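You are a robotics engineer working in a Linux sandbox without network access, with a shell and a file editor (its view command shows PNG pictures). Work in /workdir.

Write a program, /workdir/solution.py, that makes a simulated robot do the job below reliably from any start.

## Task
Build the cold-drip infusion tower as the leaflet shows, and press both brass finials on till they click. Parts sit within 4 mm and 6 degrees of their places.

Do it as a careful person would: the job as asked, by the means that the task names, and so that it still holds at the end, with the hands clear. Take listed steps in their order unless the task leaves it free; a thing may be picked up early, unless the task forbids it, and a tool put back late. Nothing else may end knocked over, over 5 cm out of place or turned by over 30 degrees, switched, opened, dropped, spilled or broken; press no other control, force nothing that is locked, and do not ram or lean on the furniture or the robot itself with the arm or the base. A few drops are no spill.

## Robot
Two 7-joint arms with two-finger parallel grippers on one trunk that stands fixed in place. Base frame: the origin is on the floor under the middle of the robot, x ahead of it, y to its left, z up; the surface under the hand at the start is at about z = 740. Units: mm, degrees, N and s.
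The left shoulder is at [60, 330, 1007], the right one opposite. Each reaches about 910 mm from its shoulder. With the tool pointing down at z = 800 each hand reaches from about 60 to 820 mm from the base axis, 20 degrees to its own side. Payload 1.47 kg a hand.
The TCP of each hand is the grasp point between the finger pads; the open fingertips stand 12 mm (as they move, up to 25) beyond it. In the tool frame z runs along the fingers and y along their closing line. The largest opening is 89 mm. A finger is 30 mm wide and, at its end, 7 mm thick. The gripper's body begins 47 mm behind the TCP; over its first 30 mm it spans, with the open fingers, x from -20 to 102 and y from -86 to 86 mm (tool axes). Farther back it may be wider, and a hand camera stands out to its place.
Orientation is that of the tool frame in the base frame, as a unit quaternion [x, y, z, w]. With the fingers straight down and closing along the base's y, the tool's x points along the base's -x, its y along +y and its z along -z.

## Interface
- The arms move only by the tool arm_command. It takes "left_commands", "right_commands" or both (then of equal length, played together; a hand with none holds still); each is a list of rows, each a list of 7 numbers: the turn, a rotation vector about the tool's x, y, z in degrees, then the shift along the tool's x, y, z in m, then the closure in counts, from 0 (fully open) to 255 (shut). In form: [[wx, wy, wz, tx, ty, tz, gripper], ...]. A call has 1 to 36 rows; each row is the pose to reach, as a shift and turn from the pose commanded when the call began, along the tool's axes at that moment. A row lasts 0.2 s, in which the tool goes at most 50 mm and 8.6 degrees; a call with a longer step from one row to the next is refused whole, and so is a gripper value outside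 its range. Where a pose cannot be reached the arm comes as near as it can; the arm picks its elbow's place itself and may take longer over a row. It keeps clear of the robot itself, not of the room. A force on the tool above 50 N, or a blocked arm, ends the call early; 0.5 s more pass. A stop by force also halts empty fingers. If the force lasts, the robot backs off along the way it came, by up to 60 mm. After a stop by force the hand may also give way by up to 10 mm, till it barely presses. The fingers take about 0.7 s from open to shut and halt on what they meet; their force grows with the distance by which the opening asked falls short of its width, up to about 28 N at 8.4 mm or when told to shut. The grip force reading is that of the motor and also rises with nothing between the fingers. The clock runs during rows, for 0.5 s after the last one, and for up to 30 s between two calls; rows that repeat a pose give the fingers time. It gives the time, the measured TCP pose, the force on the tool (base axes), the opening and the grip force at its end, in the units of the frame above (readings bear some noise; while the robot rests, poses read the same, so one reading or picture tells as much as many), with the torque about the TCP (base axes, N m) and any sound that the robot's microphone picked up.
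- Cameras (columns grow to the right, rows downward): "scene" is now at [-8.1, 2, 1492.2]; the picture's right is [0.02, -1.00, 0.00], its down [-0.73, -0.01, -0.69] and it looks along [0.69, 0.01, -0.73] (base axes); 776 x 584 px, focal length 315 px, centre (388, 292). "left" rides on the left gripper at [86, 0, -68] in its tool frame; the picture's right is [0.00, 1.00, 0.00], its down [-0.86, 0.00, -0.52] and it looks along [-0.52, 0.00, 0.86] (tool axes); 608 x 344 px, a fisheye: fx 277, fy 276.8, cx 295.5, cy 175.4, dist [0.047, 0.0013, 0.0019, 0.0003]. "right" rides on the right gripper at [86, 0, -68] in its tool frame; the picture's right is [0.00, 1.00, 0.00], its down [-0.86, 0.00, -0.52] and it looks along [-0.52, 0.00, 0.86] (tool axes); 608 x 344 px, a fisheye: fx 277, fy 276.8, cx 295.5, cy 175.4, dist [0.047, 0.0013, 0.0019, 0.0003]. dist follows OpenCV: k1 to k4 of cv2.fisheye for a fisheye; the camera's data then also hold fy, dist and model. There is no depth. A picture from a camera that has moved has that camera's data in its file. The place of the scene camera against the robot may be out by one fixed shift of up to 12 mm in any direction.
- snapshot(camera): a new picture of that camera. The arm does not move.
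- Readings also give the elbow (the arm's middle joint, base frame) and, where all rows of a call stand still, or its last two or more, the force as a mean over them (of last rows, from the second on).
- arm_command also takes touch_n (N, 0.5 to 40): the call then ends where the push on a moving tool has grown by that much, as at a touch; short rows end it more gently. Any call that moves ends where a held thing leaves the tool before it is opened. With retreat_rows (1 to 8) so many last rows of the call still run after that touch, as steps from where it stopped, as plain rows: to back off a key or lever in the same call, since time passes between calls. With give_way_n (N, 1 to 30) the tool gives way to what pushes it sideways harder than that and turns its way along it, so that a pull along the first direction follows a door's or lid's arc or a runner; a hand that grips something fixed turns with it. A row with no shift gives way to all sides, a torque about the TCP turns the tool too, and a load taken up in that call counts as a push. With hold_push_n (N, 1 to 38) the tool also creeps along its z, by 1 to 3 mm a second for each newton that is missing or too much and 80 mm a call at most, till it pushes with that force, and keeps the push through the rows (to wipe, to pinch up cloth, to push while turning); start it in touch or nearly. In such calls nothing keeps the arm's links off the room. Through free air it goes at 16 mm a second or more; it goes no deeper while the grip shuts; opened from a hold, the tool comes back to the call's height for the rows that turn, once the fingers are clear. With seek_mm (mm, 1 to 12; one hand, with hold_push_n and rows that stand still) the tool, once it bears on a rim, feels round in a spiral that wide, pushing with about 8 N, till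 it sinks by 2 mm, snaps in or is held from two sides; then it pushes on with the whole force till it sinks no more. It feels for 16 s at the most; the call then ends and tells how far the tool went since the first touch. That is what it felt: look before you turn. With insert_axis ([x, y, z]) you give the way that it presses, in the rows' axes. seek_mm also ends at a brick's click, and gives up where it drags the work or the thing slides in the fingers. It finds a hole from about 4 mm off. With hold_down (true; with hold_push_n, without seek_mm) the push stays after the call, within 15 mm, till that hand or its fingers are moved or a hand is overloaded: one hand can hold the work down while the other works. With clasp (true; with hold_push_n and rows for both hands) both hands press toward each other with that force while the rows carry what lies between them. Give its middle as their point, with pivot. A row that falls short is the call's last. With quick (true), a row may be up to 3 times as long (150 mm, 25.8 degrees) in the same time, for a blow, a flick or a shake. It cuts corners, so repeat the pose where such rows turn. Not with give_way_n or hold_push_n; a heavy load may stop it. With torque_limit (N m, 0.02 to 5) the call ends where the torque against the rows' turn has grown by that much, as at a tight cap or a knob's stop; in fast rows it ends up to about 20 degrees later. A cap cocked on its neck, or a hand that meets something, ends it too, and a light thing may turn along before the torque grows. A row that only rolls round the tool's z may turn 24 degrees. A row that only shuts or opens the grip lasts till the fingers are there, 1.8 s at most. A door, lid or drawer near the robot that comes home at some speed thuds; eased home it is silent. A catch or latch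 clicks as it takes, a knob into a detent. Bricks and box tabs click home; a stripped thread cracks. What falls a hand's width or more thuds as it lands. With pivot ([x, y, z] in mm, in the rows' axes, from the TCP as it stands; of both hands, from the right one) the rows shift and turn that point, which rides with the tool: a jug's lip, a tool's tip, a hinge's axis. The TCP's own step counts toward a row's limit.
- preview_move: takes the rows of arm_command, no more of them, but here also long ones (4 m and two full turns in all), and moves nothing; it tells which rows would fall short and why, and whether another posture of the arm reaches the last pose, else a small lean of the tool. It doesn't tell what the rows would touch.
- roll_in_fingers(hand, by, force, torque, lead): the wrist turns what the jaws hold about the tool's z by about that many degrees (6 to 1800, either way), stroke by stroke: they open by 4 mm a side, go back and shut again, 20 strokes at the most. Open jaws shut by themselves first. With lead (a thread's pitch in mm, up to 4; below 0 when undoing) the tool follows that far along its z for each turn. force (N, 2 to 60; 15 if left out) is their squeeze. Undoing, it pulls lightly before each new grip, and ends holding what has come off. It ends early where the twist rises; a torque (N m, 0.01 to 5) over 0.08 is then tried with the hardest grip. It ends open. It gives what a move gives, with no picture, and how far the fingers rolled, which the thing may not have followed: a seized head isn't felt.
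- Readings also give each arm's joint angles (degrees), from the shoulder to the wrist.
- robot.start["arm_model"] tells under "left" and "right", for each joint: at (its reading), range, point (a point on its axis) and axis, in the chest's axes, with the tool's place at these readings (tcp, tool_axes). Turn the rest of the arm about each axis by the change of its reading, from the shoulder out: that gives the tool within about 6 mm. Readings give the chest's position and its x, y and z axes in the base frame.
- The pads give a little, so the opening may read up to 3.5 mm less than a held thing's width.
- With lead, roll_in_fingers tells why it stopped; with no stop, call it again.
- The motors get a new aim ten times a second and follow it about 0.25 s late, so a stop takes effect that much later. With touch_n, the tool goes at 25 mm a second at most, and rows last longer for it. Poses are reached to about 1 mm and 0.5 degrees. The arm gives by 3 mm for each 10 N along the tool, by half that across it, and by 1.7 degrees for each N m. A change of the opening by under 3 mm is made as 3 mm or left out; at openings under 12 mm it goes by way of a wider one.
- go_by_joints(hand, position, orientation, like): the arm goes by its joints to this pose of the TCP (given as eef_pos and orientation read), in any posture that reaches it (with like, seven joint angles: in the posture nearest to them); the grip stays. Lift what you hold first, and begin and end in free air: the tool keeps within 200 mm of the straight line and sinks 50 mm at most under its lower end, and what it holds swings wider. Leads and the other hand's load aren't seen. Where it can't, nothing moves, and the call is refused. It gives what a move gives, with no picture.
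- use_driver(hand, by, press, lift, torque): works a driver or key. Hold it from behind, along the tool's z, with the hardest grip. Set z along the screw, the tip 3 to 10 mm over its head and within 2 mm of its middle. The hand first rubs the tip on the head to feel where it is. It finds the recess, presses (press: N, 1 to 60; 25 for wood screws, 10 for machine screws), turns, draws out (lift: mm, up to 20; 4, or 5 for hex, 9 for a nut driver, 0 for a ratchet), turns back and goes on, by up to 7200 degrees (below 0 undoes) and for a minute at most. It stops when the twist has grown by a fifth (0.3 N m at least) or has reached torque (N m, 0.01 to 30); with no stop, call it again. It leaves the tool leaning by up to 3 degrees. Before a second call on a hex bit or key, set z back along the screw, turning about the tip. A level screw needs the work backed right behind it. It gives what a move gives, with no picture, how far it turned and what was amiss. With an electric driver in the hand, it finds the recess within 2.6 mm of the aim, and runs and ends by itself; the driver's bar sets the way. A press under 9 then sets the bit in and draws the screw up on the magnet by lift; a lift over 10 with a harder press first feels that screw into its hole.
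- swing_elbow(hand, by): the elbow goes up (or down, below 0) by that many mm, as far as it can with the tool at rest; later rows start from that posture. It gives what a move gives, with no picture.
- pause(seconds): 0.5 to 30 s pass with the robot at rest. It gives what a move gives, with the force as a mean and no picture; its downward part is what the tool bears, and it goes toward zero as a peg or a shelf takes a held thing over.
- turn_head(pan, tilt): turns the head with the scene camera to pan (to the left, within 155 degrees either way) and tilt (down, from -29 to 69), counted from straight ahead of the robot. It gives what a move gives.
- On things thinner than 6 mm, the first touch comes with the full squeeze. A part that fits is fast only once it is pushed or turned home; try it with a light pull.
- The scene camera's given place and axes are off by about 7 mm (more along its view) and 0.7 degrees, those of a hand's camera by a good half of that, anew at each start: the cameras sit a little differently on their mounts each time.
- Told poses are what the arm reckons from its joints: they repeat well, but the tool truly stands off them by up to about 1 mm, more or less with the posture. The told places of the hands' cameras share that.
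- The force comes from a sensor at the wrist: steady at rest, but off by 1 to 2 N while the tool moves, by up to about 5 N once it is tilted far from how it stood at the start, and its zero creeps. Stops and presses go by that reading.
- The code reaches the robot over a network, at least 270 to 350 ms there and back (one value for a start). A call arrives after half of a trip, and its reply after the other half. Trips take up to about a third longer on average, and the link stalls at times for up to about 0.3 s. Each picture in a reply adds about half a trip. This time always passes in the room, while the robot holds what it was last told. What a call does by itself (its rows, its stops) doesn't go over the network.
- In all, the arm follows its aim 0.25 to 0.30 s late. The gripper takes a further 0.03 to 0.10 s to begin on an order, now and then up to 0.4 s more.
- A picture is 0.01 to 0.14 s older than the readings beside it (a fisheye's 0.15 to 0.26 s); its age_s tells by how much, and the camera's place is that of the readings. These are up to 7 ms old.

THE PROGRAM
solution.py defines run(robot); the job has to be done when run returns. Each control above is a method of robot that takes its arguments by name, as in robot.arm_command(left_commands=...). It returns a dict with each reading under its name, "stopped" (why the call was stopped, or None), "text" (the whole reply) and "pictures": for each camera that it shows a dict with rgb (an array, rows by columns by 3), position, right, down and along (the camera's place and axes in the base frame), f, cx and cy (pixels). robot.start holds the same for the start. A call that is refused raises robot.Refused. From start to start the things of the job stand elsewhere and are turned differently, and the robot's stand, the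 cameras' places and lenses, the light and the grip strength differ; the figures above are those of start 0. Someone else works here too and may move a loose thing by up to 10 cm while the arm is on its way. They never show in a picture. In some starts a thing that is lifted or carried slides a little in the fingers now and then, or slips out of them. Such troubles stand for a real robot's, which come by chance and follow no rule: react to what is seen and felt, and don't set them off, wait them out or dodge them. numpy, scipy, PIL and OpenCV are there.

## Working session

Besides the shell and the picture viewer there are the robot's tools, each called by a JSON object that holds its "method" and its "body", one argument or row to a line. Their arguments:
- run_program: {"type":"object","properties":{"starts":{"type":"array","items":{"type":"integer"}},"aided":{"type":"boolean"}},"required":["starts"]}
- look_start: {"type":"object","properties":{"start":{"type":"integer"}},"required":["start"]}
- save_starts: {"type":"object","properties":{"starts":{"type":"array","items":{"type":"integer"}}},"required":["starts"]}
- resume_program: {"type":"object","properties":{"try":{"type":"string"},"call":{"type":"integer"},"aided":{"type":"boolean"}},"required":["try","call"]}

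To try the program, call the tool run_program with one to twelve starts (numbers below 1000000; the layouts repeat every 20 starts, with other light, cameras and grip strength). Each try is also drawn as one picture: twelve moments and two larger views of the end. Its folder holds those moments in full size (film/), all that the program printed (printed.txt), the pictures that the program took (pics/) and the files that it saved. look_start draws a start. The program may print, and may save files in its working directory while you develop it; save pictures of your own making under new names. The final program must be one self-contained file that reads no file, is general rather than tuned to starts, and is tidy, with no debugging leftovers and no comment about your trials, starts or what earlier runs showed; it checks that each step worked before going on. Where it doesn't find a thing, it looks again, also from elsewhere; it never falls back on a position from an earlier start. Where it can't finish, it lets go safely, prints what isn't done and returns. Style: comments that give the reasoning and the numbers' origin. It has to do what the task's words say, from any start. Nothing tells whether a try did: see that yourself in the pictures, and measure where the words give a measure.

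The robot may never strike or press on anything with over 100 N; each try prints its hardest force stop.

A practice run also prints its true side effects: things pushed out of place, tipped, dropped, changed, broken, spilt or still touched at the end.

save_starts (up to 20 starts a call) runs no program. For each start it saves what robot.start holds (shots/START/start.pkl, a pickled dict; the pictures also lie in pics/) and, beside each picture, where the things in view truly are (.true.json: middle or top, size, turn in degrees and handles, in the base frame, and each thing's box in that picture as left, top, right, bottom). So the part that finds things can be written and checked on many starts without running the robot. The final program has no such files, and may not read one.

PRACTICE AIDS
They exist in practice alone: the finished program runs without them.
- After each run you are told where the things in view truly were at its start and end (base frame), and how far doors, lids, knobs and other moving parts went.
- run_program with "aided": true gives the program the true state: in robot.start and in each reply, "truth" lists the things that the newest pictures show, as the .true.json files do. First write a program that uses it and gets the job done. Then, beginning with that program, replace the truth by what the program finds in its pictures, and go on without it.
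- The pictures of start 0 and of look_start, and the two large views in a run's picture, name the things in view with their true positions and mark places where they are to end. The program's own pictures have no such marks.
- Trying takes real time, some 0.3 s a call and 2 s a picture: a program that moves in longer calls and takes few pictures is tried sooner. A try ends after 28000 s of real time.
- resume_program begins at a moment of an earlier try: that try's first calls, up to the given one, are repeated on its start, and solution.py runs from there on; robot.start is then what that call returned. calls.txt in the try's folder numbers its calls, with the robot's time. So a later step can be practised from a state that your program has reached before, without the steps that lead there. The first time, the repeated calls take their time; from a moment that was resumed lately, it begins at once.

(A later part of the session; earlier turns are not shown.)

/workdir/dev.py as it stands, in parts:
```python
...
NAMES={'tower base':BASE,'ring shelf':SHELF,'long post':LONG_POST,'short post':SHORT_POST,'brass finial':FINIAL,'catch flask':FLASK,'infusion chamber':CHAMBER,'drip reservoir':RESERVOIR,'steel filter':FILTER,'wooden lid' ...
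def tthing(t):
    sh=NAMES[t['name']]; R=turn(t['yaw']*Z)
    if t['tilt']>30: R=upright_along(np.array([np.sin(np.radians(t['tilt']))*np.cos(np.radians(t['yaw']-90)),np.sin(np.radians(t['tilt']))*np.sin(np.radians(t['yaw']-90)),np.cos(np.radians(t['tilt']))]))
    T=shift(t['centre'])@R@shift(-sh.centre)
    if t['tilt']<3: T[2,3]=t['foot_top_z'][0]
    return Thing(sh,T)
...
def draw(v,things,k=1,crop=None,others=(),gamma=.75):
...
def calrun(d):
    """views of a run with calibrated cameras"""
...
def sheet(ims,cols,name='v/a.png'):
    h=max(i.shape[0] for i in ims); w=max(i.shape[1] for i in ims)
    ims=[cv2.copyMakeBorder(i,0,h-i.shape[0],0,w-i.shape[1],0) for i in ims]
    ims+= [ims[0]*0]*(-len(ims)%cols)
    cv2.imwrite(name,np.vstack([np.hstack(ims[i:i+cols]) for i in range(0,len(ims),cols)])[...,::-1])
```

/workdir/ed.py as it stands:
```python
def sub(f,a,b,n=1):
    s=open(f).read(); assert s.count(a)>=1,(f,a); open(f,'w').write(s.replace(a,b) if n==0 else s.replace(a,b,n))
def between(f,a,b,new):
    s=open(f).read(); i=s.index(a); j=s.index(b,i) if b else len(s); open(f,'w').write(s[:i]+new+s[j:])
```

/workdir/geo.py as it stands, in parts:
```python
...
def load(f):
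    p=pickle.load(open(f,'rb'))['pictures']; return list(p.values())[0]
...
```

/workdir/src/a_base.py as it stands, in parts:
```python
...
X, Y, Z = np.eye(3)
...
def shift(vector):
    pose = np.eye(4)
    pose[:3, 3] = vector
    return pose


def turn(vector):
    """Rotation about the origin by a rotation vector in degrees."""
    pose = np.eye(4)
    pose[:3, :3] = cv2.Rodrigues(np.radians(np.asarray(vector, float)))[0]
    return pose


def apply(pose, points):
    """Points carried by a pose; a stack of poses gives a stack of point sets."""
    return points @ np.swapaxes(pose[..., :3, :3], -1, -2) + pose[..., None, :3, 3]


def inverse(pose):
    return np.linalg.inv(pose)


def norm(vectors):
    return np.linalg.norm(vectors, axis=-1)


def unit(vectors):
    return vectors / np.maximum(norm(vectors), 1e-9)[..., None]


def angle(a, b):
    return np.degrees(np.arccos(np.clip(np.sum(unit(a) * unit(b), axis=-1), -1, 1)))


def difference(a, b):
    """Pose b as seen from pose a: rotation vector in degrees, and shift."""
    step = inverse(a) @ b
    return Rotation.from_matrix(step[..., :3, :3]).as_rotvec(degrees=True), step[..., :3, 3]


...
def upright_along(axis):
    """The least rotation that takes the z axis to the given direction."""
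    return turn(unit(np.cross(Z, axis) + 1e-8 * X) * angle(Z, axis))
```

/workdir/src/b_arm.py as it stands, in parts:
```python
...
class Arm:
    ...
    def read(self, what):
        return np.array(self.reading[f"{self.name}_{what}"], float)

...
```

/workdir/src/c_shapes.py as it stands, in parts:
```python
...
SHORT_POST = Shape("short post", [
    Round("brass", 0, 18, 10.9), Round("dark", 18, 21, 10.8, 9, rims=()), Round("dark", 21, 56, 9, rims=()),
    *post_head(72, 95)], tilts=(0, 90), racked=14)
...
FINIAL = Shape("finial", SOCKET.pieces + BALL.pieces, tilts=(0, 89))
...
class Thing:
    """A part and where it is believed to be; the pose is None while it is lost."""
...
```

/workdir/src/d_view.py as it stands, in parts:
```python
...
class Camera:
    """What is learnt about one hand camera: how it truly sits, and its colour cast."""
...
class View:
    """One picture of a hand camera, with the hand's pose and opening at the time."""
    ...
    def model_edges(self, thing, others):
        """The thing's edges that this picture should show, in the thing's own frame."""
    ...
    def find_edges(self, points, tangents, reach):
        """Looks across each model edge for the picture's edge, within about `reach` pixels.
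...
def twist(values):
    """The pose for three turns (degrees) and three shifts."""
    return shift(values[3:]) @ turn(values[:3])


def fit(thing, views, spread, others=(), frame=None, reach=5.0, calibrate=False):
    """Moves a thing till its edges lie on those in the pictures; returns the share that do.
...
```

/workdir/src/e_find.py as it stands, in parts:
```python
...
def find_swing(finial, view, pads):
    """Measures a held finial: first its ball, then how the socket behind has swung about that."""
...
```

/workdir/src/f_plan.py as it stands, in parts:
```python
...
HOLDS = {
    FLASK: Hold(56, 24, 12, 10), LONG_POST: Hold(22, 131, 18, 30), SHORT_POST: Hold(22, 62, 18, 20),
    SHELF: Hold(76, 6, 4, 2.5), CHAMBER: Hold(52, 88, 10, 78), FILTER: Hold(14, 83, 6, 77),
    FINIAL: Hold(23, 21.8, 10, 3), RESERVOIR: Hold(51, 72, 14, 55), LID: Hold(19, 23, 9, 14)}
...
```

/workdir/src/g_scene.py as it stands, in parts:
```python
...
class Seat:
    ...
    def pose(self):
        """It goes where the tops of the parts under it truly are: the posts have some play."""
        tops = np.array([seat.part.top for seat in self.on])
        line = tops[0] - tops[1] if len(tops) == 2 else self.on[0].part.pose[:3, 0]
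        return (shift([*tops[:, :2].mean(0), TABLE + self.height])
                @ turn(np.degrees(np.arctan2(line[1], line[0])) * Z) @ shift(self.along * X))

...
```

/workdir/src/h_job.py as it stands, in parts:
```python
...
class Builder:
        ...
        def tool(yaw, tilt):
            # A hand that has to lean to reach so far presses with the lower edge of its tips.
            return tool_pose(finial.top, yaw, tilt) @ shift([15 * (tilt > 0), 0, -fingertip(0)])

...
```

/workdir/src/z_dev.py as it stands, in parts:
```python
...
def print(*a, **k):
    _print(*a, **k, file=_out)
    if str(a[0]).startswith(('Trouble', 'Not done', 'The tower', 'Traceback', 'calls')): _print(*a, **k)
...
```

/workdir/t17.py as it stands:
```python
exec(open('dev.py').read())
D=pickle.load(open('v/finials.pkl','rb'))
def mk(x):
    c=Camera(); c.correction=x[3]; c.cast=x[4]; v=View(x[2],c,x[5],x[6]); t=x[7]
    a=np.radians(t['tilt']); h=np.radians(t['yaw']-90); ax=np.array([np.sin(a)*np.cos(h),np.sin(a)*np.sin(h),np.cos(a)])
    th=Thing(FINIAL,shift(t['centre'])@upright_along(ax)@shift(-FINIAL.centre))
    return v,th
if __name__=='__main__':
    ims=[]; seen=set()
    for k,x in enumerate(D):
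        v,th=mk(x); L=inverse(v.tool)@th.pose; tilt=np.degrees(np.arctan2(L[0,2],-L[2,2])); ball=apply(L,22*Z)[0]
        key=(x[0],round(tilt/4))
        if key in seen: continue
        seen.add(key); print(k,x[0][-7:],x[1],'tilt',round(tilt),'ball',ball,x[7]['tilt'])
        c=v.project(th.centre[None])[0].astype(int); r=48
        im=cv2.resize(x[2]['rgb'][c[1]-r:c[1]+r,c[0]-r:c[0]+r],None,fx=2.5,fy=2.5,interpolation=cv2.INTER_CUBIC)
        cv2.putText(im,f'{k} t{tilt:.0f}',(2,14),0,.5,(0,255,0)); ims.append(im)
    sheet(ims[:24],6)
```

```bash
cd /workdir && cat > t22.py <<'E'
__name__='x'
exec(open('t17.py').read())
import io,contextlib
R=[]; ims=[]
for k,x in enumerate(D):
    v,th=mk(x); L=inverse(v.tool)@th.pose; tilt=np.degrees(np.arctan2(L[0,2],-L[2,2])); c=apply(L,21.8*Z)[0]
    if '022' not in x[0]: continue
    f=Thing(FINIAL,v.tool@shift(c*[1,0,1])@turn((180-tilt)*Y)@shift(-21.8*Z)); P=f.pose
    with contextlib.redirect_stdout(io.StringIO()): s=find_swing(f,v,v.tool@shift(c*[1,0,1]))
    L2=inverse(v.tool)@f.pose; t2=np.degrees(np.arctan2(L2[0,2],-L2[2,2])); c2=apply(L2,21.8*Z)[0]
    bad=norm(c2-c)>4
    if bad:
        print(k,x[0][-7:],x[1],round(tilt),c,c2-c,round(t2-tilt),round(s,2))
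        key=(x[0],round(tilt/8))
        if key not in R:
            R.append(key); ims+=[draw(v,[Thing(FINIAL,P)],300,45,gamma=1),draw(v,[f],300,45,gamma=1)]
sheet(ims[:20],4)
E
time python3 t22.py | tail -40
```

```text
243 start57 377 99 [-3.99  0.09 15.57] [ 5.9   0.57 -7.6 ] -12 0.19
244 start57 380 99 [-3.08  0.41 15.96] [ 5.93  0.11 -8.3 ] 0 0.31
246 start57 387 99 [-3.78  0.06 15.48] [ 8.65 -0.27 -8.88] -12 0.22
247 start57 390 99 [-4.26 -0.23 15.59] [ 8.44  0.27 -8.51] -12 0.27
248 start57 393 98 [-4.76 -0.16 15.24] [ 8.88  0.07 -8.61] -12 0.22
249 start57 396 99 [-4.47 -0.18 15.11] [ 9.    0.18 -8.38] -12 0.27
250 start57 399 98 [-4.5  -0.34 15.24] [ 9.21  0.38 -8.56] -12 0.23
252 start57 405 99 [-4.36  0.28 15.31] [ 8.98 -0.3  -8.63] -12 0.22
254 start57 411 99 [-4.31 -0.24 15.32] [ 8.97  0.04 -8.82] -12 0.18
256 start57 417 99 [-3.96 -0.09 15.  ] [ 8.58 -0.07 -8.66] -12 0.22
258 start57 423 99 [-4.3  -0.49 14.78] [ 8.81  0.33 -8.9 ] -12 0.21
260 start57 429 99 [-4.1  -0.11 14.79] [ 8.51  0.05 -8.98] -12 0.22
264 start57 441 99 [-3.5  -1.45 14.85] [ 8.74  1.72 -8.79] -12 0.18
265 start57 444 99 [-3.46  0.03 14.34] [ 6.93  0.61 -7.37] -12 0.24
267 start57 450 100 [-3.97  0.13 14.27] [ 6.88  0.7  -7.47] -12 0.22
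269 start57 456 99 [-4.16 -0.56 13.86] [ 7.17  1.15 -7.1 ] -12 0.23
271 start57 462 99 [-3.09 -0.16 14.33] [ 6.69  0.5  -7.23] -12 0.23
273 start57 468 99 [-3.32 -1.13 14.85] [ 6.83  1.42 -7.82] -12 0.22
275 start57 474 99 [-2.89 -0.49 14.24] [ 6.73  0.77 -7.19] -12 0.21
278 start57 483 100 [-3.09 -0.28 14.53] [ 8.23  0.76 -8.88] -14 0.2
279 start57 486 99 [-2.84 -0.26 13.76] [ 6.62  0.59 -6.99] -12 0.15
280 start57 489 100 [-2.97 -0.77 14.76] [ 8.35  1.18 -8.8 ] -14 0.17
282 start57 495 99 [-3.05 -0.29 14.28] [ 8.29  0.87 -8.33] -12 0.22
283 start57 498 99 [-3.62  0.38 14.55] [ 6.84  0.55 -7.68] -12 0.18
284 start57 501 99 [-3.09  0.31 14.34] [ 8.39  0.28 -8.42] -12 0.24
285 start57 504 99 [-3.45 -0.45 14.66] [ 6.85  1.28 -7.74] -12 0.16
286 start57 507 99 [-3.68 -0.24 14.44] [ 8.86  0.74 -8.62] -12 0.23
288 start57 513 99 [-3.01 -0.77 14.52] [ 8.49  1.35 -8.52] -12 0.23
289 start57 516 99 [-3.55 -0.35 14.75] [ 7.13  0.72 -7.59] -12 0.14
290 start57 519 100 [-3.02 -0.54 14.61] [ 8.35  0.91 -8.88] -14 0.18
292 start57 525 100 [-3.57 -0.42 14.45] [ 8.86  1.   -8.73] -14 0.23
299 start58 248 88 [-4.93 -0.35 15.14] [ 3.77  0.75 -1.63] 0 0.68
302 start58 257 88 [-4.83 -0.01 14.92] [ 7.06  0.39 -6.11] -10 0.25
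314 start58 294 88 [-3.37 -0.26 14.49] [ 5.92  1.18 -6.82] -10 0.28
318 start58 306 87 [-2.89 -0.53 15.53] [ 5.12  1.37 -7.62] -10 0.28
321 start58 315 87 [-2.99 -0.45 15.16] [ 6.65  1.34 -8.18] -10 0.3
324 start58 324 88 [-3.23 -0.16 15.26] [ 5.26  1.49 -7.34] -10 0.39
325 start58 327 87 [-3.22 -0.73 14.99] [ 6.79  1.62 -8.08] -10 0.28
339 start58 369 86 [-3.09 -0.87 14.92] [ 2.71  1.96 -4.7 ] -8 0.31
349 start59 185 91 [-3.73 -0.27 15.31] [ 6.14 -0.63 -4.97] -10 0.3
real	0m25.417s
user	0m25.115s
sys	0m0.336s
```

View /workdir/v/a.png

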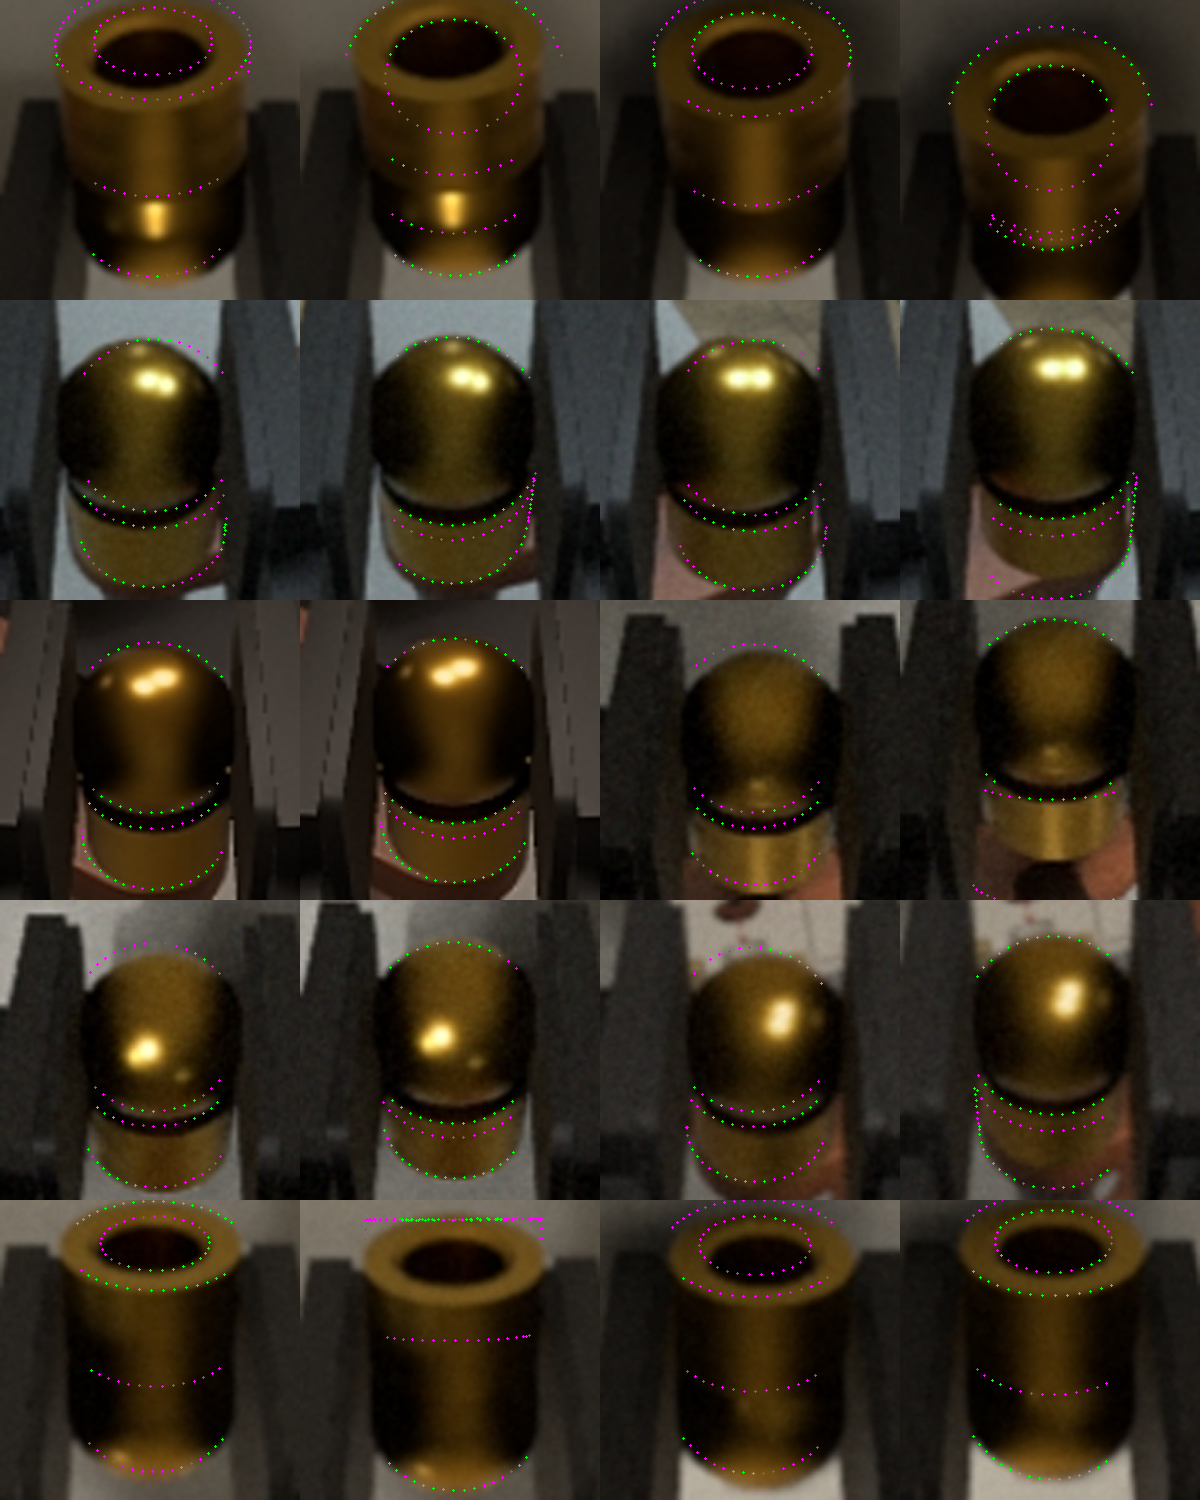

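```bash
cd /workdir && cat > t23.py <<'E'
# all in-hand pictures of aided runs -> v/held.pkl
exec(open('dev.py').read())
D=[]
for d in sorted(glob.glob('runs/019_*')+glob.glob('runs/020_*')+glob.glob('runs/022_*')):
    if '48' in d: continue
    V,c=calrun(d); last=None; n=0
    for v in V:
        for t in v.truth or []:
            sh=NAMES.get(t['name'])
            if sh in HOLDS and norm(np.array(t['centre'])-v.tool[:3,3])<25+sh.height/2 and abs(v.width-HOLDS[sh].width)<2.5:
                key=(sh.name,tuple(np.round(v.tool[:3,3]/60)))
                n=n+1 if key==last else 0; last=key
                if n<2: D.append((d,v.n,v.picture,v.camera.correction,v.camera.cast,v.tool,v.width,t))
                break
pickle.dump(D,open('v/held.pkl','wb')); print(len(D))
import collections; print(collections.Counter(x[7]['name'] for x in D))
E
time python3 t23.py; python3 slides.py runs/019_* runs/020_* runs/022_* | grep -v "^runs\|^$" | cut -c1-170 | awk '{k=$3$4$5$6; c[k]++; if(c[k]<3) print}' | head -70
```

```text
400
Counter({'brass finial': 167, 'short post': 50, 'long post': 41, 'ring shelf': 41, 'catch flask': 33, 'infusion chamber': 20, 'steel filter': 20, 'drip reservoir': 16, 'wooden lid': 12})
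   231 snap brass finial grasp 181 tool [-0.7  0.2 -1.8] world [ 0.7 -1.5  0.9] tilt 88->49 w 22.8->22.8 z 1043
   107 go_b infusion chamber grasp 105 tool [-0.4 -0.4  4.6] world [-0.5  0.2 -4.6] tilt 0->0 w 51.2->50.8 z 1083
   138 snap short post grasp 134 tool [-1.9  0.3 -0.5] world [-1.9  0.6  0.2] tilt 1->1 w 21.2->21.2 z 1007
   178 arm_ ring shelf grasp 173 tool [-1.9 -0.6  0.2] world [ 1.4  1.5 -0.2] tilt 0->1 w 75.2->75.2 z 1020
   183 brass finial OUT  (grasp 180)
   273 snap brass finial grasp 270 tool [-2.8  0.  -0.6] world [ 1.1  2.3 -1.4] tilt 89->89 w 22.8->22.8 z 815
   274 arm_ brass finial grasp 270 tool [ 2.3 -0.3  1.2] world [-0.9 -2.4  0.7] tilt 89->89 w 22.8->22.8 z 796
   86 go_b ring shelf grasp 83 tool [ 0.2 -0.1  2.5] world [ 0.7  0.4 -2.4] tilt 0->2 w 75.2->74.4 z 961
   102 snap infusion chamber grasp 98 tool [-0.1  1.9  0.4] world [ 0.8 -1.8 -0.4] tilt 0->1 w 51.6->51.6 z 1026
   103 arm_ infusion chamber grasp 98 tool [ 0.2 -2.6 -0.1] world [-0.9  2.4  0.1] tilt 0->1 w 51.6->51.6 z 1007
   180 brass finial OUT  (grasp 179)
   39 catch flask OUT  (grasp 37)
   117 go_b brass finial grasp 114 tool [ 1.   1.5 -0.7] world [-0.5  1.5  1. ] tilt 88->88 w 22.7->22.3 z 810
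   92 snap long post grasp 88 tool [-0.7 -1.6  0.9] world [ 0.5  1.6 -0.9] tilt 0->1 w 21.3->21.3 z 927
   317 snap brass finial grasp 253 tool [-1.7 -0.4  0.8] world [-1.7 -0.8 -0.5] tilt 89->99 w 22.8->22.8 z 804
   324 arm_ brass finial grasp 253 tool [ 1.6  0.8 -0.9] world [1.8 0.5 0.6] tilt 89->99 w 22.8->22.8 z 785
   124 go_b brass finial grasp 60 tool [ 0.5  0.5 -2.1] world [-0.1 -0.5  2.1] tilt 89->92 w 22.7->22.7 z 1140
   46 go_b catch flask grasp 44 tool [-0.2  0.1  3.3] world [-0.4 -0.2 -3.3] tilt 0->2 w 55.2->54.4 z 983
   394 snap wooden lid grasp 390 tool [-0.3  0.5  1.8] world [-0.1 -0.6 -1.8] tilt 0->0 w 18.3->18.3 z 1089
   224 snap short post grasp 220 tool [-0.7 -0.1  1.8] world [-0.2  0.3 -1.9] tilt 0->0 w 21.6->21.6 z 1007
   373 arm_ brass finial grasp 331 tool [ 1.4 -0.8 -1.4] world [-1.2  0.7  1.6] tilt 89->18 w 22.8->22.1 z 1019
   382 go_b brass finial grasp 331 tool [-1.9  0.6  0.1] world [-1.3  1.5 -0.3] tilt 89->102 w 22.8->22.1 z 1083
   76 arm_ long post grasp 71 tool [-0.5 -0.5  3.5] world [ 0.1  0.7 -3.5] tilt 0->0 w 20.8->21.3 z 908
   294 snap brass finial grasp 232 tool [ 1.   0.6 -1.6] world [1.3 0.4 1.4] tilt 89->98 w 22.7->22.4 z 802
   392 arm_ brass finial grasp 232 tool [15.4  1.1 12.7] world [ 10.2   7.1 -15.7] tilt 89->85 w 22.7->21.6 z 779
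   442 arm_ brass finial grasp 436 tool [-1.6  0.6  0.9] world [ 0.5  1.  -1.7] tilt 89->1 w 22.7->22.7 z 1013
   485 go_b wooden lid grasp 483 tool [-0.3  0.6 -2.3] world [-0.1 -0.7  2.3] tilt 0->1 w 18.1->18.1 z 1112
   168 snap ring shelf grasp 164 tool [-0.2 -1.9 -1. ] world [1.  1.6 1. ] tilt 0->0 w 75.9->75.9 z 1038
real	0m29.940s
user	0m26.437s
sys	0m2.525s
```

```bash
cd /workdir && cat > t24.py <<'E'
# benchmark of the in-hand measure: python3 t24.py [name] ; FILE env = extra code
exec(open('dev.py').read())
if os.environ.get('F'): exec(open(os.environ['F']).read())
import io,contextlib
D=pickle.load(open('v/held.pkl','rb'))
def mk(x):
    c=Camera(); c.correction=x[3]; c.cast=x[4]; v=View(x[2],c,x[5],x[6]); t=x[7]; sh=NAMES[t['name']]
    th=tthing(dict(t,tilt=max(t['tilt'],3.1)) if t['tilt']<30 else t)
    if not sh.flat:
        a=np.radians(t['tilt']); h=np.radians(t['yaw']-90); ax=np.array([np.sin(a)*np.cos(h),np.sin(a)*np.sin(h),np.cos(a)])
        if t['tilt']<30:
            if t['tilt']>2: return None
            ax=Z
        th=Thing(sh,shift(t['centre'])@upright_along(ax)@shift(-sh.centre))
    elif t['tilt']>1: return None
    return v,th
def bench(names,part=None):
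  rng=np.random.default_rng(0)
  for name in names:
    E={'still':[],'slid':[],'slid0':[]}; L=[]
    for k,x in enumerate(D):
        if name not in x[7]['name'] or (part is not None and k%2!=part): continue
        m=mk(x)
        if not m: continue
        v,th=m; sh=th.shape; hp=apply(inverse(v.tool)@th.pose,HOLDS[sh].height*Z)[0]
        if abs(hp[1])>3: continue
        Lc=inverse(v.tool)@th.pose; tilt=np.degrees(np.arctan2(Lc[0,2],-Lc[2,2]))
        pv=v.tool@shift(hp*[1,0,1]); down=(-Z@v.tool[:3,:3])*[1,0,1]
        for mode in ('still','slid'):
            d=rng.normal(size=6)*[0,1,0,.7,.3,.7]
            if mode=='slid':
                w=rng.choice([0,1,rng.random()]); d[3:]-=unit(w*Z+(1-w)*down)*rng.uniform(3,8); d[1]+=rng.choice([0,1,-1])*(rng.uniform(8,20) if sh is FINIAL else rng.uniform(2,6))
            p=Thing(sh,pv@twist(d)@inverse(pv)@th.pose); pads=pv@shift(d[3:]*[1,0,1])
            def err(p): 
                e=(p.pose-th.pose)[:3,3]; ax=th.pose[:3,2]; return norm(e-ax*(e@ax)),abs(e@ax),angle(p.pose[:3,2],ax)
            if mode=='slid': E['slid0'].append(err(p))
            with contextlib.redirect_stdout(io.StringIO()): s=(find_swing if sh is FINIAL else find_slide)(p,v,pads)
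            e=err(p); E[mode].append(e)
            if (e[0]>4 or e[2]>8 or e[1]>4) and (mode=='still' or os.environ.get('V')): L.append(f'{k}:{x[0][-2:]}/{mode[1]} t{tilt:.0f} {e[0]:.0f},{e[1]:.0f},{e[2]:.0f} s{s:.2f}')
    print(name,len(E['still']))
    for m,e in E.items():
        e=np.array(e); print(f'  {m:6s} across med {np.median(e[:,0]):.1f} p90 {np.percentile(e[:,0],90):.1f} >3:{(e[:,0]>3).mean():.2f} >5:{(e[:,0]>5).mean():.2f} | along med {np.median(e[:,1]):.1f} >4:{(e[:,1]>4).mean():.2f} | tilt med {np.median(e[:,2]):.1f} >6:{(e[:,2]>6).mean():.2f}')
    print('   ',' | '.join(L[:24]))
if __name__=='__main__': bench(sys.argv[1:] or ['finial','flask','long','short','shelf','chamber','filter','reservoir','lid'])
E
(time python3 t24.py finial > v/o1.txt) 2>&1 | grep real & (time python3 t24.py flask long short shelf chamber filter reservoir lid > v/o2.txt) 2>&1 | grep real; wait; cat v/o1.txt v/o2.txt
```

```text
real	0m23.014s
Still running in the background as job /tmp/bash_jobs.1000/8af85e841adf (pid 5869).
```

```bash
cd /workdir && cat /tmp/bash_jobs.1000/8af85e841adf/stdout; env | grep -i "thread\|OMP"; nproc
```

```text
real	0m23.014s
real	9m54.995s
finial 134
  still  across med 2.5 p90 8.5 >3:0.48 >5:0.22 | along med 4.2 >4:0.51 | tilt med 4.2 >6:0.44
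  slid   across med 3.7 p90 13.1 >3:0.66 >5:0.29 | along med 5.6 >4:0.66 | tilt med 9.4 >6:0.77
  slid0  across med 5.1 p90 11.3 >3:0.69 >5:0.51 | along med 1.5 >4:0.19 | tilt med 11.2 >6:0.69
    16:20/t t81 20,13,39 s0.14 | 17:20/t t81 5,7,5 s0.21 | 19:20/t t82 3,6,7 s0.26 | 20:20/t t82 20,12,39 s0.18 | 21:20/t t84 4,7,8 s0.18 | 24:20/t t90 19,9,35 s0.21 | 37:21/t t85 2,5,9 s0.31 | 39:21/t t89 1,4,11 s0.30 | 89:40/t t80 3,7,9 s0.25 | 90:40/t t70 1,6,5 s0.27 | 102:41/t t75 2,7,6 s0.25 | 125:43/t t80 2,6,7 s0.22 | 138:44/t t65 9,4,21 s0.25 | 139:44/t t61 5,8,1 s0.15 | 158:45/t t65 3,6,5 s0.21 | 172:46/t t85 3,6,9 s0.34 | 186:47/t t-45 6,0,6 s0.66 | 206:50/t t-92 11,3,19 s0.84 | 207:50/t t-92 7,5,4 s0.48 | 218:51/t t90 4,7,9 s0.35 | 219:51/t t90 7,7,0 s0.36 | 221:51/t t96 4,5,13 s0.40 | 225:52/t t84 20,10,40 s0.17 | 235:52/t t90 4,6,10 s0.26
flask 26
  still  across med 1.6 p90 2.8 >3:0.08 >5:0.00 | along med 1.3 >4:0.00 | tilt med 0.7 >6:0.00
  slid   across med 1.6 p90 3.0 >3:0.15 >5:0.00 | along med 1.5 >4:0.00 | tilt med 0.8 >6:0.00
  slid0  across med 1.0 p90 2.5 >3:0.08 >5:0.00 | along med 5.4 >4:0.73 | tilt med 2.8 >6:0.04
    
long 40
  still  across med 1.2 p90 2.2 >3:0.00 >5:0.00 | along med 0.5 >4:0.00 | tilt med 0.5 >6:0.00
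  slid   across med 2.1 p90 3.7 >3:0.30 >5:0.00 | along med 3.3 >4:0.42 | tilt med 0.8 >6:0.00
  slid0  across med 7.5 p90 14.1 >3:0.75 >5:0.68 | along med 6.1 >4:0.90 | tilt med 3.1 >6:0.12
    
short 50
  still  across med 1.1 p90 4.2 >3:0.10 >5:0.10 | along med 0.6 >4:0.08 | tilt med 1.0 >6:0.12
  slid   across med 1.2 p90 29.5 >3:0.22 >5:0.16 | along med 1.0 >4:0.16 | tilt med 1.3 >6:0.16
  slid0  across med 3.3 p90 7.0 >3:0.56 >5:0.34 | along med 5.3 >4:0.68 | tilt med 3.0 >6:0.06
    59:37/t t29 1,4,12 s0.42 | 337:57/t t89 43,10,23 s0.25 | 339:57/t t79 29,11,20 s0.28 | 341:57/t t79 18,20,20 s0.20 | 347:57/t t81 36,3,22 s0.25 | 349:57/t t81 19,21,25 s0.15
shelf 40
  still  across med 1.2 p90 1.7 >3:0.03 >5:0.00 | along med 0.5 >4:0.00 | tilt med 0.4 >6:0.00
  slid   across med 1.2 p90 1.7 >3:0.03 >5:0.00 | along med 0.5 >4:0.00 | tilt med 0.4 >6:0.00
  slid0  across med 0.8 p90 1.6 >3:0.03 >5:0.00 | along med 5.3 >4:0.80 | tilt med 2.9 >6:0.05
    
chamber 20
  still  across med 1.3 p90 2.4 >3:0.00 >5:0.00 | along med 0.8 >4:0.00 | tilt med 0.5 >6:0.00
  slid   across med 1.5 p90 6.9 >3:0.10 >5:0.10 | along med 1.0 >4:0.05 | tilt med 0.5 >6:0.10
  slid0  across med 5.1 p90 9.4 >3:0.70 >5:0.50 | along med 5.7 >4:0.85 | tilt med 4.0 >6:0.05
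    
filter 20
  still  across med 1.2 p90 1.9 >3:0.00 >5:0.00 | along med 0.7 >4:0.00 | tilt med 0.5 >6:0.05
  slid   across med 1.2 p90 1.7 >3:0.00 >5:0.00 | along med 1.3 >4:0.00 | tilt med 0.7 >6:0.05
  slid0  across med 5.0 p90 7.1 >3:0.65 >5:0.50 | along med 5.7 >4:0.80 | tilt med 3.0 >6:0.00
    
reservoir 15
  still  across med 2.0 p90 4.0 >3:0.13 >5:0.07 | along med 1.3 >4:0.00 | tilt med 0.7 >6:0.00
  slid   across med 2.1 p90 4.1 >3:0.20 >5:0.07 | along med 1.5 >4:0.07 | tilt med 1.1 >6:0.07
  slid0  across med 4.5 p90 6.8 >3:0.87 >5:0.33 | along med 5.4 >4:0.60 | tilt med 2.8 >6:0.07
    191:47/t t20 5,0,3 s0.52 | 292:54/t t0 5,2,2 s0.51
lid 11
  still  across med 1.7 p90 3.3 >3:0.18 >5:0.00 | along med 1.3 >4:0.00 | tilt med 0.8 >6:0.09
  slid   across med 1.8 p90 3.7 >3:0.27 >5:0.00 | along med 1.6 >4:0.18 | tilt med 1.0 >6:0.18
  slid0  across med 1.3 p90 2.1 >3:0.00 >5:0.00 | along med 4.8 >4:0.82 | tilt med 2.6 >6:0.09
    
2
```

```bash
cd /workdir && python3 - <<'E'
from ed import *
sub('t24.py',"if abs(hp[1])>3: continue","if abs(hp[1])>3 or (sh is SHORT_POST and angle(v.tool[:3,2],-Z)>60 and '57' in x[0]) or (sh is FINIAL and abs(hp[2]-14)>6): continue")
sub('t24.py',"s=(find_swing if sh is FINIAL else find_slide)(p,v,pads)","s=find_slide(p,v,pads,Z)")
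sub('t24.py',"w=rng.choice([0,1,rng.random()])","w=rng.choice([0,1,0,1,rng.random()])")
E
cat > v/f1.py <<'E'
P=eval(os.environ.get('P','{}'))
def evidence(self,thing,reach):
    points, tangents = self.model_edges(thing, [])
    if not len(points): return 0.0
    return (self.find_edges(apply(thing.pose, points), tangents @ thing.pose[:3, :3].T, reach)[2]-P.get('c',0.25)).sum()
View.evidence=evidence
def find_slide(part, view, pads, pulled):
    spread = np.array([0.3, P.get('sw',1.5), 1 if part.shape.flat else 0.3, P.get('sp',.6), 0.3, P.get('sp',.6)])
    down = unit(-pads[2, :3] * [1, 0, 1])
    slides = [far * down for far in range(-8, 17, 2)] + [far * pulled for far in range(2, 17, 2) if angle(pulled, down) > 20]
    slid = [(Thing(part.shape, pads @ shift(slide) @ turn(swing*Y) @ inverse(pads) @ part.pose),slide,swing) for swing in range(-24, 25, 6) for slide in slides]
    share = fit(part, [view], spread, frame=pads, reach=P.get('r0',3))
    best = view.evidence(part,1); n=len(view.model_edges(part,[])[0]); best+=P.get('m',1)*np.sqrt(n)
    for rival,slide,swing in sorted(slid, key=lambda t: -view.evidence(t[0],P.get('r1',2)))[:4]:
        value = fit(rival, [view], spread*[1,2,1,1.5,1,1.5], frame=pads@shift(slide), reach=P.get('r2',3))
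        e=view.evidence(rival,1)-P.get('pen',.2)*(norm(slide)+abs(swing)/3)
        if e > best:
            best, share, part.pose = e, value, rival.pose
    return share
E
export OMP_NUM_THREADS=1 OPENBLAS_NUM_THREADS=1; (time F=v/f1.py python3 t24.py finial > v/o1.txt) 2>&1 | grep real & (time F=v/f1.py python3 t24.py long reservoir > v/o2.txt) 2>&1 | grep real; wait; cat v/o1.txt v/o2.txt
```

```text
real	0m52.905s
real	1m22.303s
finial 117
  still  across med 0.9 p90 1.5 >3:0.00 >5:0.00 | along med 0.5 >4:0.00 | tilt med 0.6 >6:0.02
  slid   across med 1.3 p90 2.7 >3:0.08 >5:0.06 | along med 0.8 >4:0.02 | tilt med 0.9 >6:0.09
  slid0  across med 5.1 p90 11.7 >3:0.68 >5:0.50 | along med 1.5 >4:0.12 | tilt med 11.1 >6:0.70
    
long 40
  still  across med 1.2 p90 2.6 >3:0.03 >5:0.00 | along med 0.5 >4:0.03 | tilt med 0.5 >6:0.00
  slid   across med 1.3 p90 3.3 >3:0.12 >5:0.00 | along med 0.9 >4:0.28 | tilt med 0.6 >6:0.00
  slid0  across med 5.8 p90 12.0 >3:0.65 >5:0.57 | along med 6.1 >4:0.85 | tilt med 2.5 >6:0.03
    210:51/t t0 4,13,2 s0.57
reservoir 15
  still  across med 1.9 p90 3.8 >3:0.13 >5:0.07 | along med 1.1 >4:0.00 | tilt med 0.6 >6:0.00
  slid   across med 2.0 p90 4.8 >3:0.20 >5:0.13 | along med 1.6 >4:0.07 | tilt med 0.7 >6:0.07
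  slid0  across med 5.1 p90 10.3 >3:0.80 >5:0.53 | along med 5.1 >4:0.60 | tilt med 3.5 >6:0.27
    191:47/t t20 6,0,4 s0.60 | 292:54/t t0 4,2,2 s0.51
```

```bash
cd /workdir && export OMP_NUM_THREADS=1 OPENBLAS_NUM_THREADS=1; cat > t25.py <<'E'
__name__='x'; exec(open('t24.py').read())
ims=[]
for k in map(int,sys.argv[1:]):
    v,th=mk(D[k]); sh=th.shape; hp=apply(inverse(v.tool)@th.pose,HOLDS[sh].height*Z)[0]; pv=v.tool@shift(hp*[1,0,1])
    p=Thing(sh,th.pose); s=find_slide(p,v,pv,Z); print(k,D[k][0],D[k][1],D[k][7]['tilt'],s,np.concatenate(difference(pv,p.pose@inverse(th.pose)@pv)),v.evidence(th,1),v.evidence(p,1),len(v.model_edges(p,[])[0]))
    r=int(sh.size*250/norm(th.centre-v.eye))+6
    ims+=[draw(v,[th],400,r),draw(v,[p],400,r)]
sheet(ims,4)
E
F=v/f1.py python3 t25.py 210 191 292 209
```

```text
210 runs/022_start51 61 1 0.4951693384973662 [ 0.39  0.54 -0.    0.17 -0.01  0.23] 31.24963242558879 52.311200084246664 213
191 runs/020_start47 285 1 0.5985288025608428 [ 0.21 -3.76  0.08 -0.99  0.8  -0.47] -53.59431307294165 175.6050670673268 507
292 runs/022_start54 259 0 0.5041378118190687 [ 0.06  1.58 -0.01  2.26  0.08 -1.35] -35.41849159315581 100.70663739307264 393Traceback (most recent call last):
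  File "/workdir/t25.py", line 4, in <module>
    v,th=mk(D[k]); sh=th.shape; hp=apply(inverse(v.tool)@th.pose,HOLDS[sh].height*Z)[0]; pv=v.tool@shift(hp*[1,0,1])
    ^^^^
TypeError: cannot unpack non-iterable NoneType object
```

```bash
cd /workdir && export OMP_NUM_THREADS=1 OPENBLAS_NUM_THREADS=1; F=v/f1.py python3 t25.py 210 191 292 && python3 - <<'E'
import pickle
D=pickle.load(open('/workdir/v/held.pkl','rb'))
print([(k,x[0][-2:],x[7]['tilt']) for k,x in enumerate(D) if 'reserv' in x[7]['name']])
print([(k,x[0][-2:],x[7]['tilt']) for k,x in enumerate(D) if 'flask' in x[7]['name']])
E
```

```text
210 runs/022_start51 61 1 0.4951693384973662 [ 0.39  0.54 -0.    0.17 -0.01  0.23] 31.24963242558879 52.311200084246664 213
191 runs/020_start47 285 1 0.5985288025608428 [ 0.21 -3.76  0.08 -0.99  0.8  -0.47] -53.59431307294165 175.6050670673268 507
292 runs/022_start54 259 0 0.5041378118190687 [ 0.06  1.58 -0.01  2.26  0.08 -1.35] -35.41849159315581 100.70663739307264 393
[(104, '41', 1), (127, '43', 0), (140, '44', 1), (159, '45', 1), (174, '46', 0), (191, '47', 1), (222, '51', 1), (292, '54', 0), (305, '55', 4), (306, '55', 80), (307, '55', 1), (308, '55', 79), (309, '55', 1), (310, '55', 0), (385, '58', 1), (398, '59', 1)]
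[(0, '20', 1), (27, '21', 1), (41, '34', 2), (52, '37', 0), (79, '40', 2), (91, '41', 1), (92, '41', 1), (93, '41', 1), (106, '42', 1), (116, '43', 1), (129, '44', 1), (142, '45', 1), (143, '45', 3), (144, '45', 6), (161, '46', 0), (162, '46', 1), (163, '46', 1), (177, '47', 1), (193, '49', 1), (203, '50', 1), (204, '50', 15), (208, '51', 1), (209, '51', 6), (224, '52', 1), (258, '53', 2), (279, '54', 4), (280, '54', 6), (281, '54', 2), (294, '55', 1), (312, '56', 0), (324, '57', 1), (370, '58', 3), (387, '59', 1)]
```

View /workdir/v/a.png

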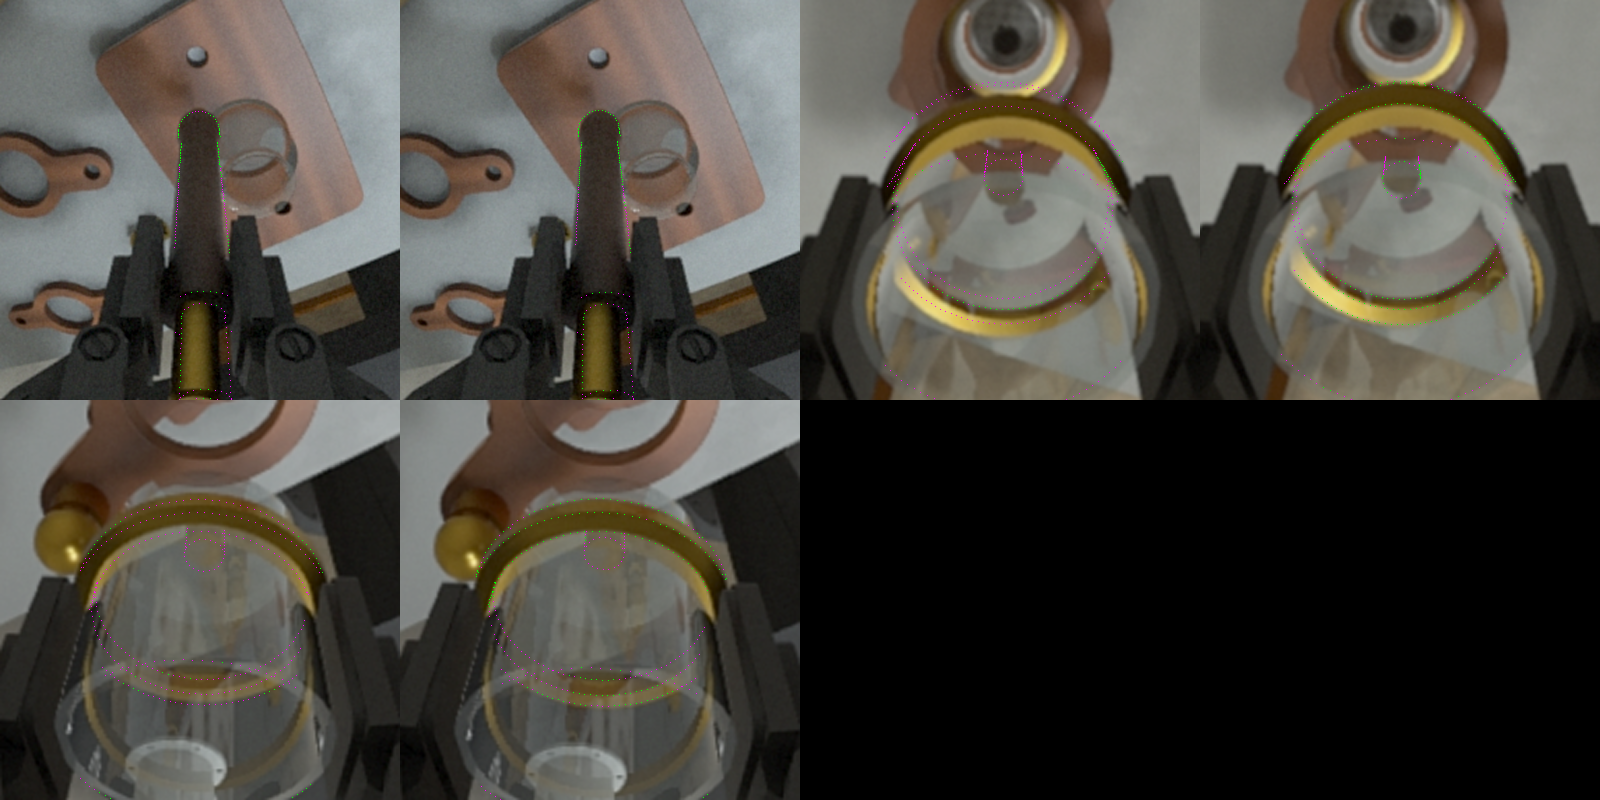

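```bash
cd /workdir && export OMP_NUM_THREADS=1 OPENBLAS_NUM_THREADS=1; sed -i "s/P.get('sp',.6), 0.3, P.get('sp',.6)/P.get('sp',.6), 0.5, P.get('sp',.6)/; s/np.array(\[0.3, P.get('sw'/np.array([0.5, P.get('sw'/" v/f1.py; (time V=1 F=v/f1.py python3 t24.py finial flask short lid > v/o1.txt) 2>&1 | grep real & (time V=1 F=v/f1.py python3 t24.py long shelf chamber filter > v/o2.txt) 2>&1 | grep real; wait; cat v/o1.txt v/o2.txt | grep -v slid0
```

```text
real	2m5.226s
real	3m47.137s
finial 117
  still  across med 1.0 p90 1.6 >3:0.00 >5:0.00 | along med 0.5 >4:0.00 | tilt med 0.6 >6:0.02
  slid   across med 1.4 p90 2.5 >3:0.09 >5:0.06 | along med 0.9 >4:0.02 | tilt med 0.9 >6:0.09
    9:20/l t80 7,3,20 s0.78 | 16:20/l t81 2,5,2 s0.60 | 18:20/l t81 9,1,22 s0.76 | 20:20/l t82 3,4,1 s0.64 | 126:43/l t75 5,4,19 s0.73 | 225:52/l t84 7,2,24 s0.76 | 263:53/l t93 11,4,32 s0.73 | 264:53/l t93 13,2,33 s0.75 | 290:54/l t90 1,1,10 s0.62 | 315:56/l t-80 9,2,10 s0.39
flask 26
  still  across med 1.6 p90 2.5 >3:0.04 >5:0.00 | along med 1.4 >4:0.04 | tilt med 0.7 >6:0.00
  slid   across med 1.6 p90 2.8 >3:0.08 >5:0.04 | along med 2.0 >4:0.08 | tilt med 0.9 >6:0.08
    52:37/l t2 2,4,4 s0.37 | 93:41/l t1 5,2,8 s0.36 | 116:43/l t-0 7,7,23 s0.40 | 177:47/t t0 2,6,4 s0.38
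short 44
  still  across med 1.1 p90 1.8 >3:0.05 >5:0.02 | along med 0.5 >4:0.02 | tilt med 0.9 >6:0.02
  slid   across med 1.1 p90 2.8 >3:0.09 >5:0.07 | along med 0.7 >4:0.09 | tilt med 1.0 >6:0.05
    59:37/l t29 4,4,6 s0.45 | 60:37/l t31 5,4,3 s0.51 | 68:37/t t54 15,5,6 s0.52 | 68:37/l t54 5,6,5 s0.29 | 200:49/l t-0 3,4,2 s0.52 | 220:51/l t91 19,9,12 s0.26
lid 11
  still  across med 1.7 p90 3.7 >3:0.18 >5:0.00 | along med 0.6 >4:0.09 | tilt med 1.6 >6:0.09
  slid   across med 2.8 p90 5.3 >3:0.45 >5:0.18 | along med 1.2 >4:0.00 | tilt med 4.8 >6:0.45
    128:43/l t10 5,1,17 s0.49 | 175:46/l t19 3,3,8 s0.59 | 223:51/t t-0 5,5,13 s0.49 | 223:51/l t-0 6,1,11 s0.50 | 293:54/l t0 3,1,11 s0.52 | 386:58/l t0 3,3,12 s0.56
long 40
  still  across med 1.2 p90 2.5 >3:0.00 >5:0.00 | along med 0.5 >4:0.00 | tilt med 0.5 >6:0.00
  slid   across med 1.3 p90 3.3 >3:0.12 >5:0.00 | along med 1.0 >4:0.23 | tilt med 0.6 >6:0.00
    53:37/l t10 3,6,1 s0.64 | 178:47/l t10 3,5,1 s0.79 | 194:49/l t-0 1,4,1 s0.85 | 195:49/l t-1 1,5,0 s0.60 | 210:51/l t0 4,6,1 s0.52 | 211:51/l t1 5,6,1 s0.53 | 325:57/l t10 3,8,1 s0.81 | 388:59/l t-1 3,6,2 s0.83 | 389:59/l t0 5,6,2 s0.53
shelf 40
  still  across med 1.2 p90 1.7 >3:0.03 >5:0.00 | along med 0.5 >4:0.00 | tilt med 0.4 >6:0.00
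  slid   across med 1.2 p90 1.7 >3:0.03 >5:0.00 | along med 0.6 >4:0.00 | tilt med 0.5 >6:0.00
    
chamber 20
  still  across med 1.2 p90 2.3 >3:0.00 >5:0.00 | along med 0.7 >4:0.00 | tilt med 0.5 >6:0.00
  slid   across med 1.4 p90 2.6 >3:0.05 >5:0.05 | along med 0.8 >4:0.05 | tilt med 0.6 >6:0.05
    133:44/l t10 24,7,15 s0.39
filter 20
  still  across med 1.0 p90 1.9 >3:0.00 >5:0.00 | along med 0.5 >4:0.00 | tilt med 0.5 >6:0.00
  slid   across med 1.2 p90 2.3 >3:0.05 >5:0.05 | along med 1.2 >4:0.05 | tilt med 0.8 >6:0.00
    98:41/l t10 5,7,1 s0.68
```

```bash
cd /workdir && export OMP_NUM_THREADS=1 OPENBLAS_NUM_THREADS=1; cat > t26.py <<'E'
__name__='x'; exec(open('t24.py').read())
out=[]; S=[]
for k,x in enumerate(D):
    if 'finial' not in x[7]['name']: continue
    m=mk(x)
    if not m: continue
    v,th=m; Lc=inverse(v.tool)@th.pose; tilt=np.degrees(np.arctan2(Lc[0,2],-Lc[2,2])); hp=apply(Lc,21.8*Z)[0]
    if not 50<tilt<83 or abs(hp[2]-14)>6: continue
    pv=v.tool@shift(hp*[1,0,1]); p=Thing(FINIAL,pv@turn(-19*Y)@inverse(pv)@th.pose); s=find_slide(p,v,pv,Z)
    L2=inverse(v.tool)@p.pose; out.append(f'{k} t{tilt:.0f}:{np.degrees(np.arctan2(L2[0,2],-L2[2,2]))-tilt:.0f} s{s:.2f}')
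print(' | '.join(out))
E
for P in "{}" "dict(c=.35,m=.7)" "dict(c=.4,m=.5)"; do echo $P; P="$P" F=v/f1.py python3 t26.py > v/o1.txt &  P="$P" F=v/f1.py python3 t24.py finial > v/o2.txt; wait; cat v/o1.txt v/o2.txt | grep -v slid0; done; F=v/f1.py python3 t25.py 223 128 177 116
```

```text
{}
9 t80:-0 s0.70 | 15 t81:0 s0.72 | 16 t81:0 s0.61 | 17 t81:1 s0.68 | 18 t81:1 s0.62 | 19 t82:0 s0.69 | 20 t82:2 s0.59 | 89 t80:-1 s0.81 | 125 t80:1 s0.78 | 126 t75:-1 s0.83
finial 117
  still  across med 1.0 p90 1.6 >3:0.00 >5:0.00 | along med 0.5 >4:0.00 | tilt med 0.6 >6:0.02
  slid   across med 1.4 p90 2.5 >3:0.09 >5:0.06 | along med 0.9 >4:0.02 | tilt med 0.9 >6:0.09
    
dict(c=.35,m=.7)
9 t80:-0 s0.70 | 15 t81:0 s0.72 | 16 t81:0 s0.61 | 17 t81:1 s0.68 | 18 t81:1 s0.62 | 19 t82:0 s0.69 | 20 t82:2 s0.59 | 89 t80:-1 s0.81 | 125 t80:1 s0.78 | 126 t75:-1 s0.83
finial 117
  still  across med 1.0 p90 1.6 >3:0.00 >5:0.00 | along med 0.5 >4:0.00 | tilt med 0.6 >6:0.01
  slid   across med 1.4 p90 2.6 >3:0.09 >5:0.07 | along med 0.8 >4:0.03 | tilt med 0.9 >6:0.09
    
dict(c=.4,m=.5)
9 t80:-0 s0.70 | 15 t81:0 s0.72 | 16 t81:-1 s0.65 | 17 t81:1 s0.68 | 18 t81:1 s0.62 | 19 t82:0 s0.69 | 20 t82:2 s0.59 | 89 t80:-1 s0.81 | 125 t80:1 s0.78 | 126 t75:-1 s0.83
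finial 117
  still  across med 1.0 p90 1.6 >3:0.02 >5:0.02 | along med 0.5 >4:0.01 | tilt med 0.6 >6:0.03
  slid   across med 1.4 p90 3.4 >3:0.12 >5:0.09 | along med 0.8 >4:0.04 | tilt med 0.9 >6:0.09
    20:20/t t82 7,4,23 s0.73 | 225:52/t t84 7,2,24 s0.76
223 runs/022_start51 275 1 0.5005588938906069 [ 0.12 11.98  0.    1.37 -0.86  1.95] -6.161757628461357 41.43303937479331 173
128 runs/020_start43 268 0 0.5250847074077019 [ 0.08 -1.04  0.01  1.06 -0.7   0.55] -7.532097446180471 40.56554019427744 149
177 runs/020_start47 39 1 0.4046246530750037 [ 0.77 -1.83  0.02 -2.32  0.61 -2.99] -53.99064528864949 55.172886635899346 235
116 runs/020_start43 48 1 0.5443506586120643 [ 0.39 -0.87  0.   -0.95  0.67 -0.93] -11.982737088517705 65.3413444037513 224
```

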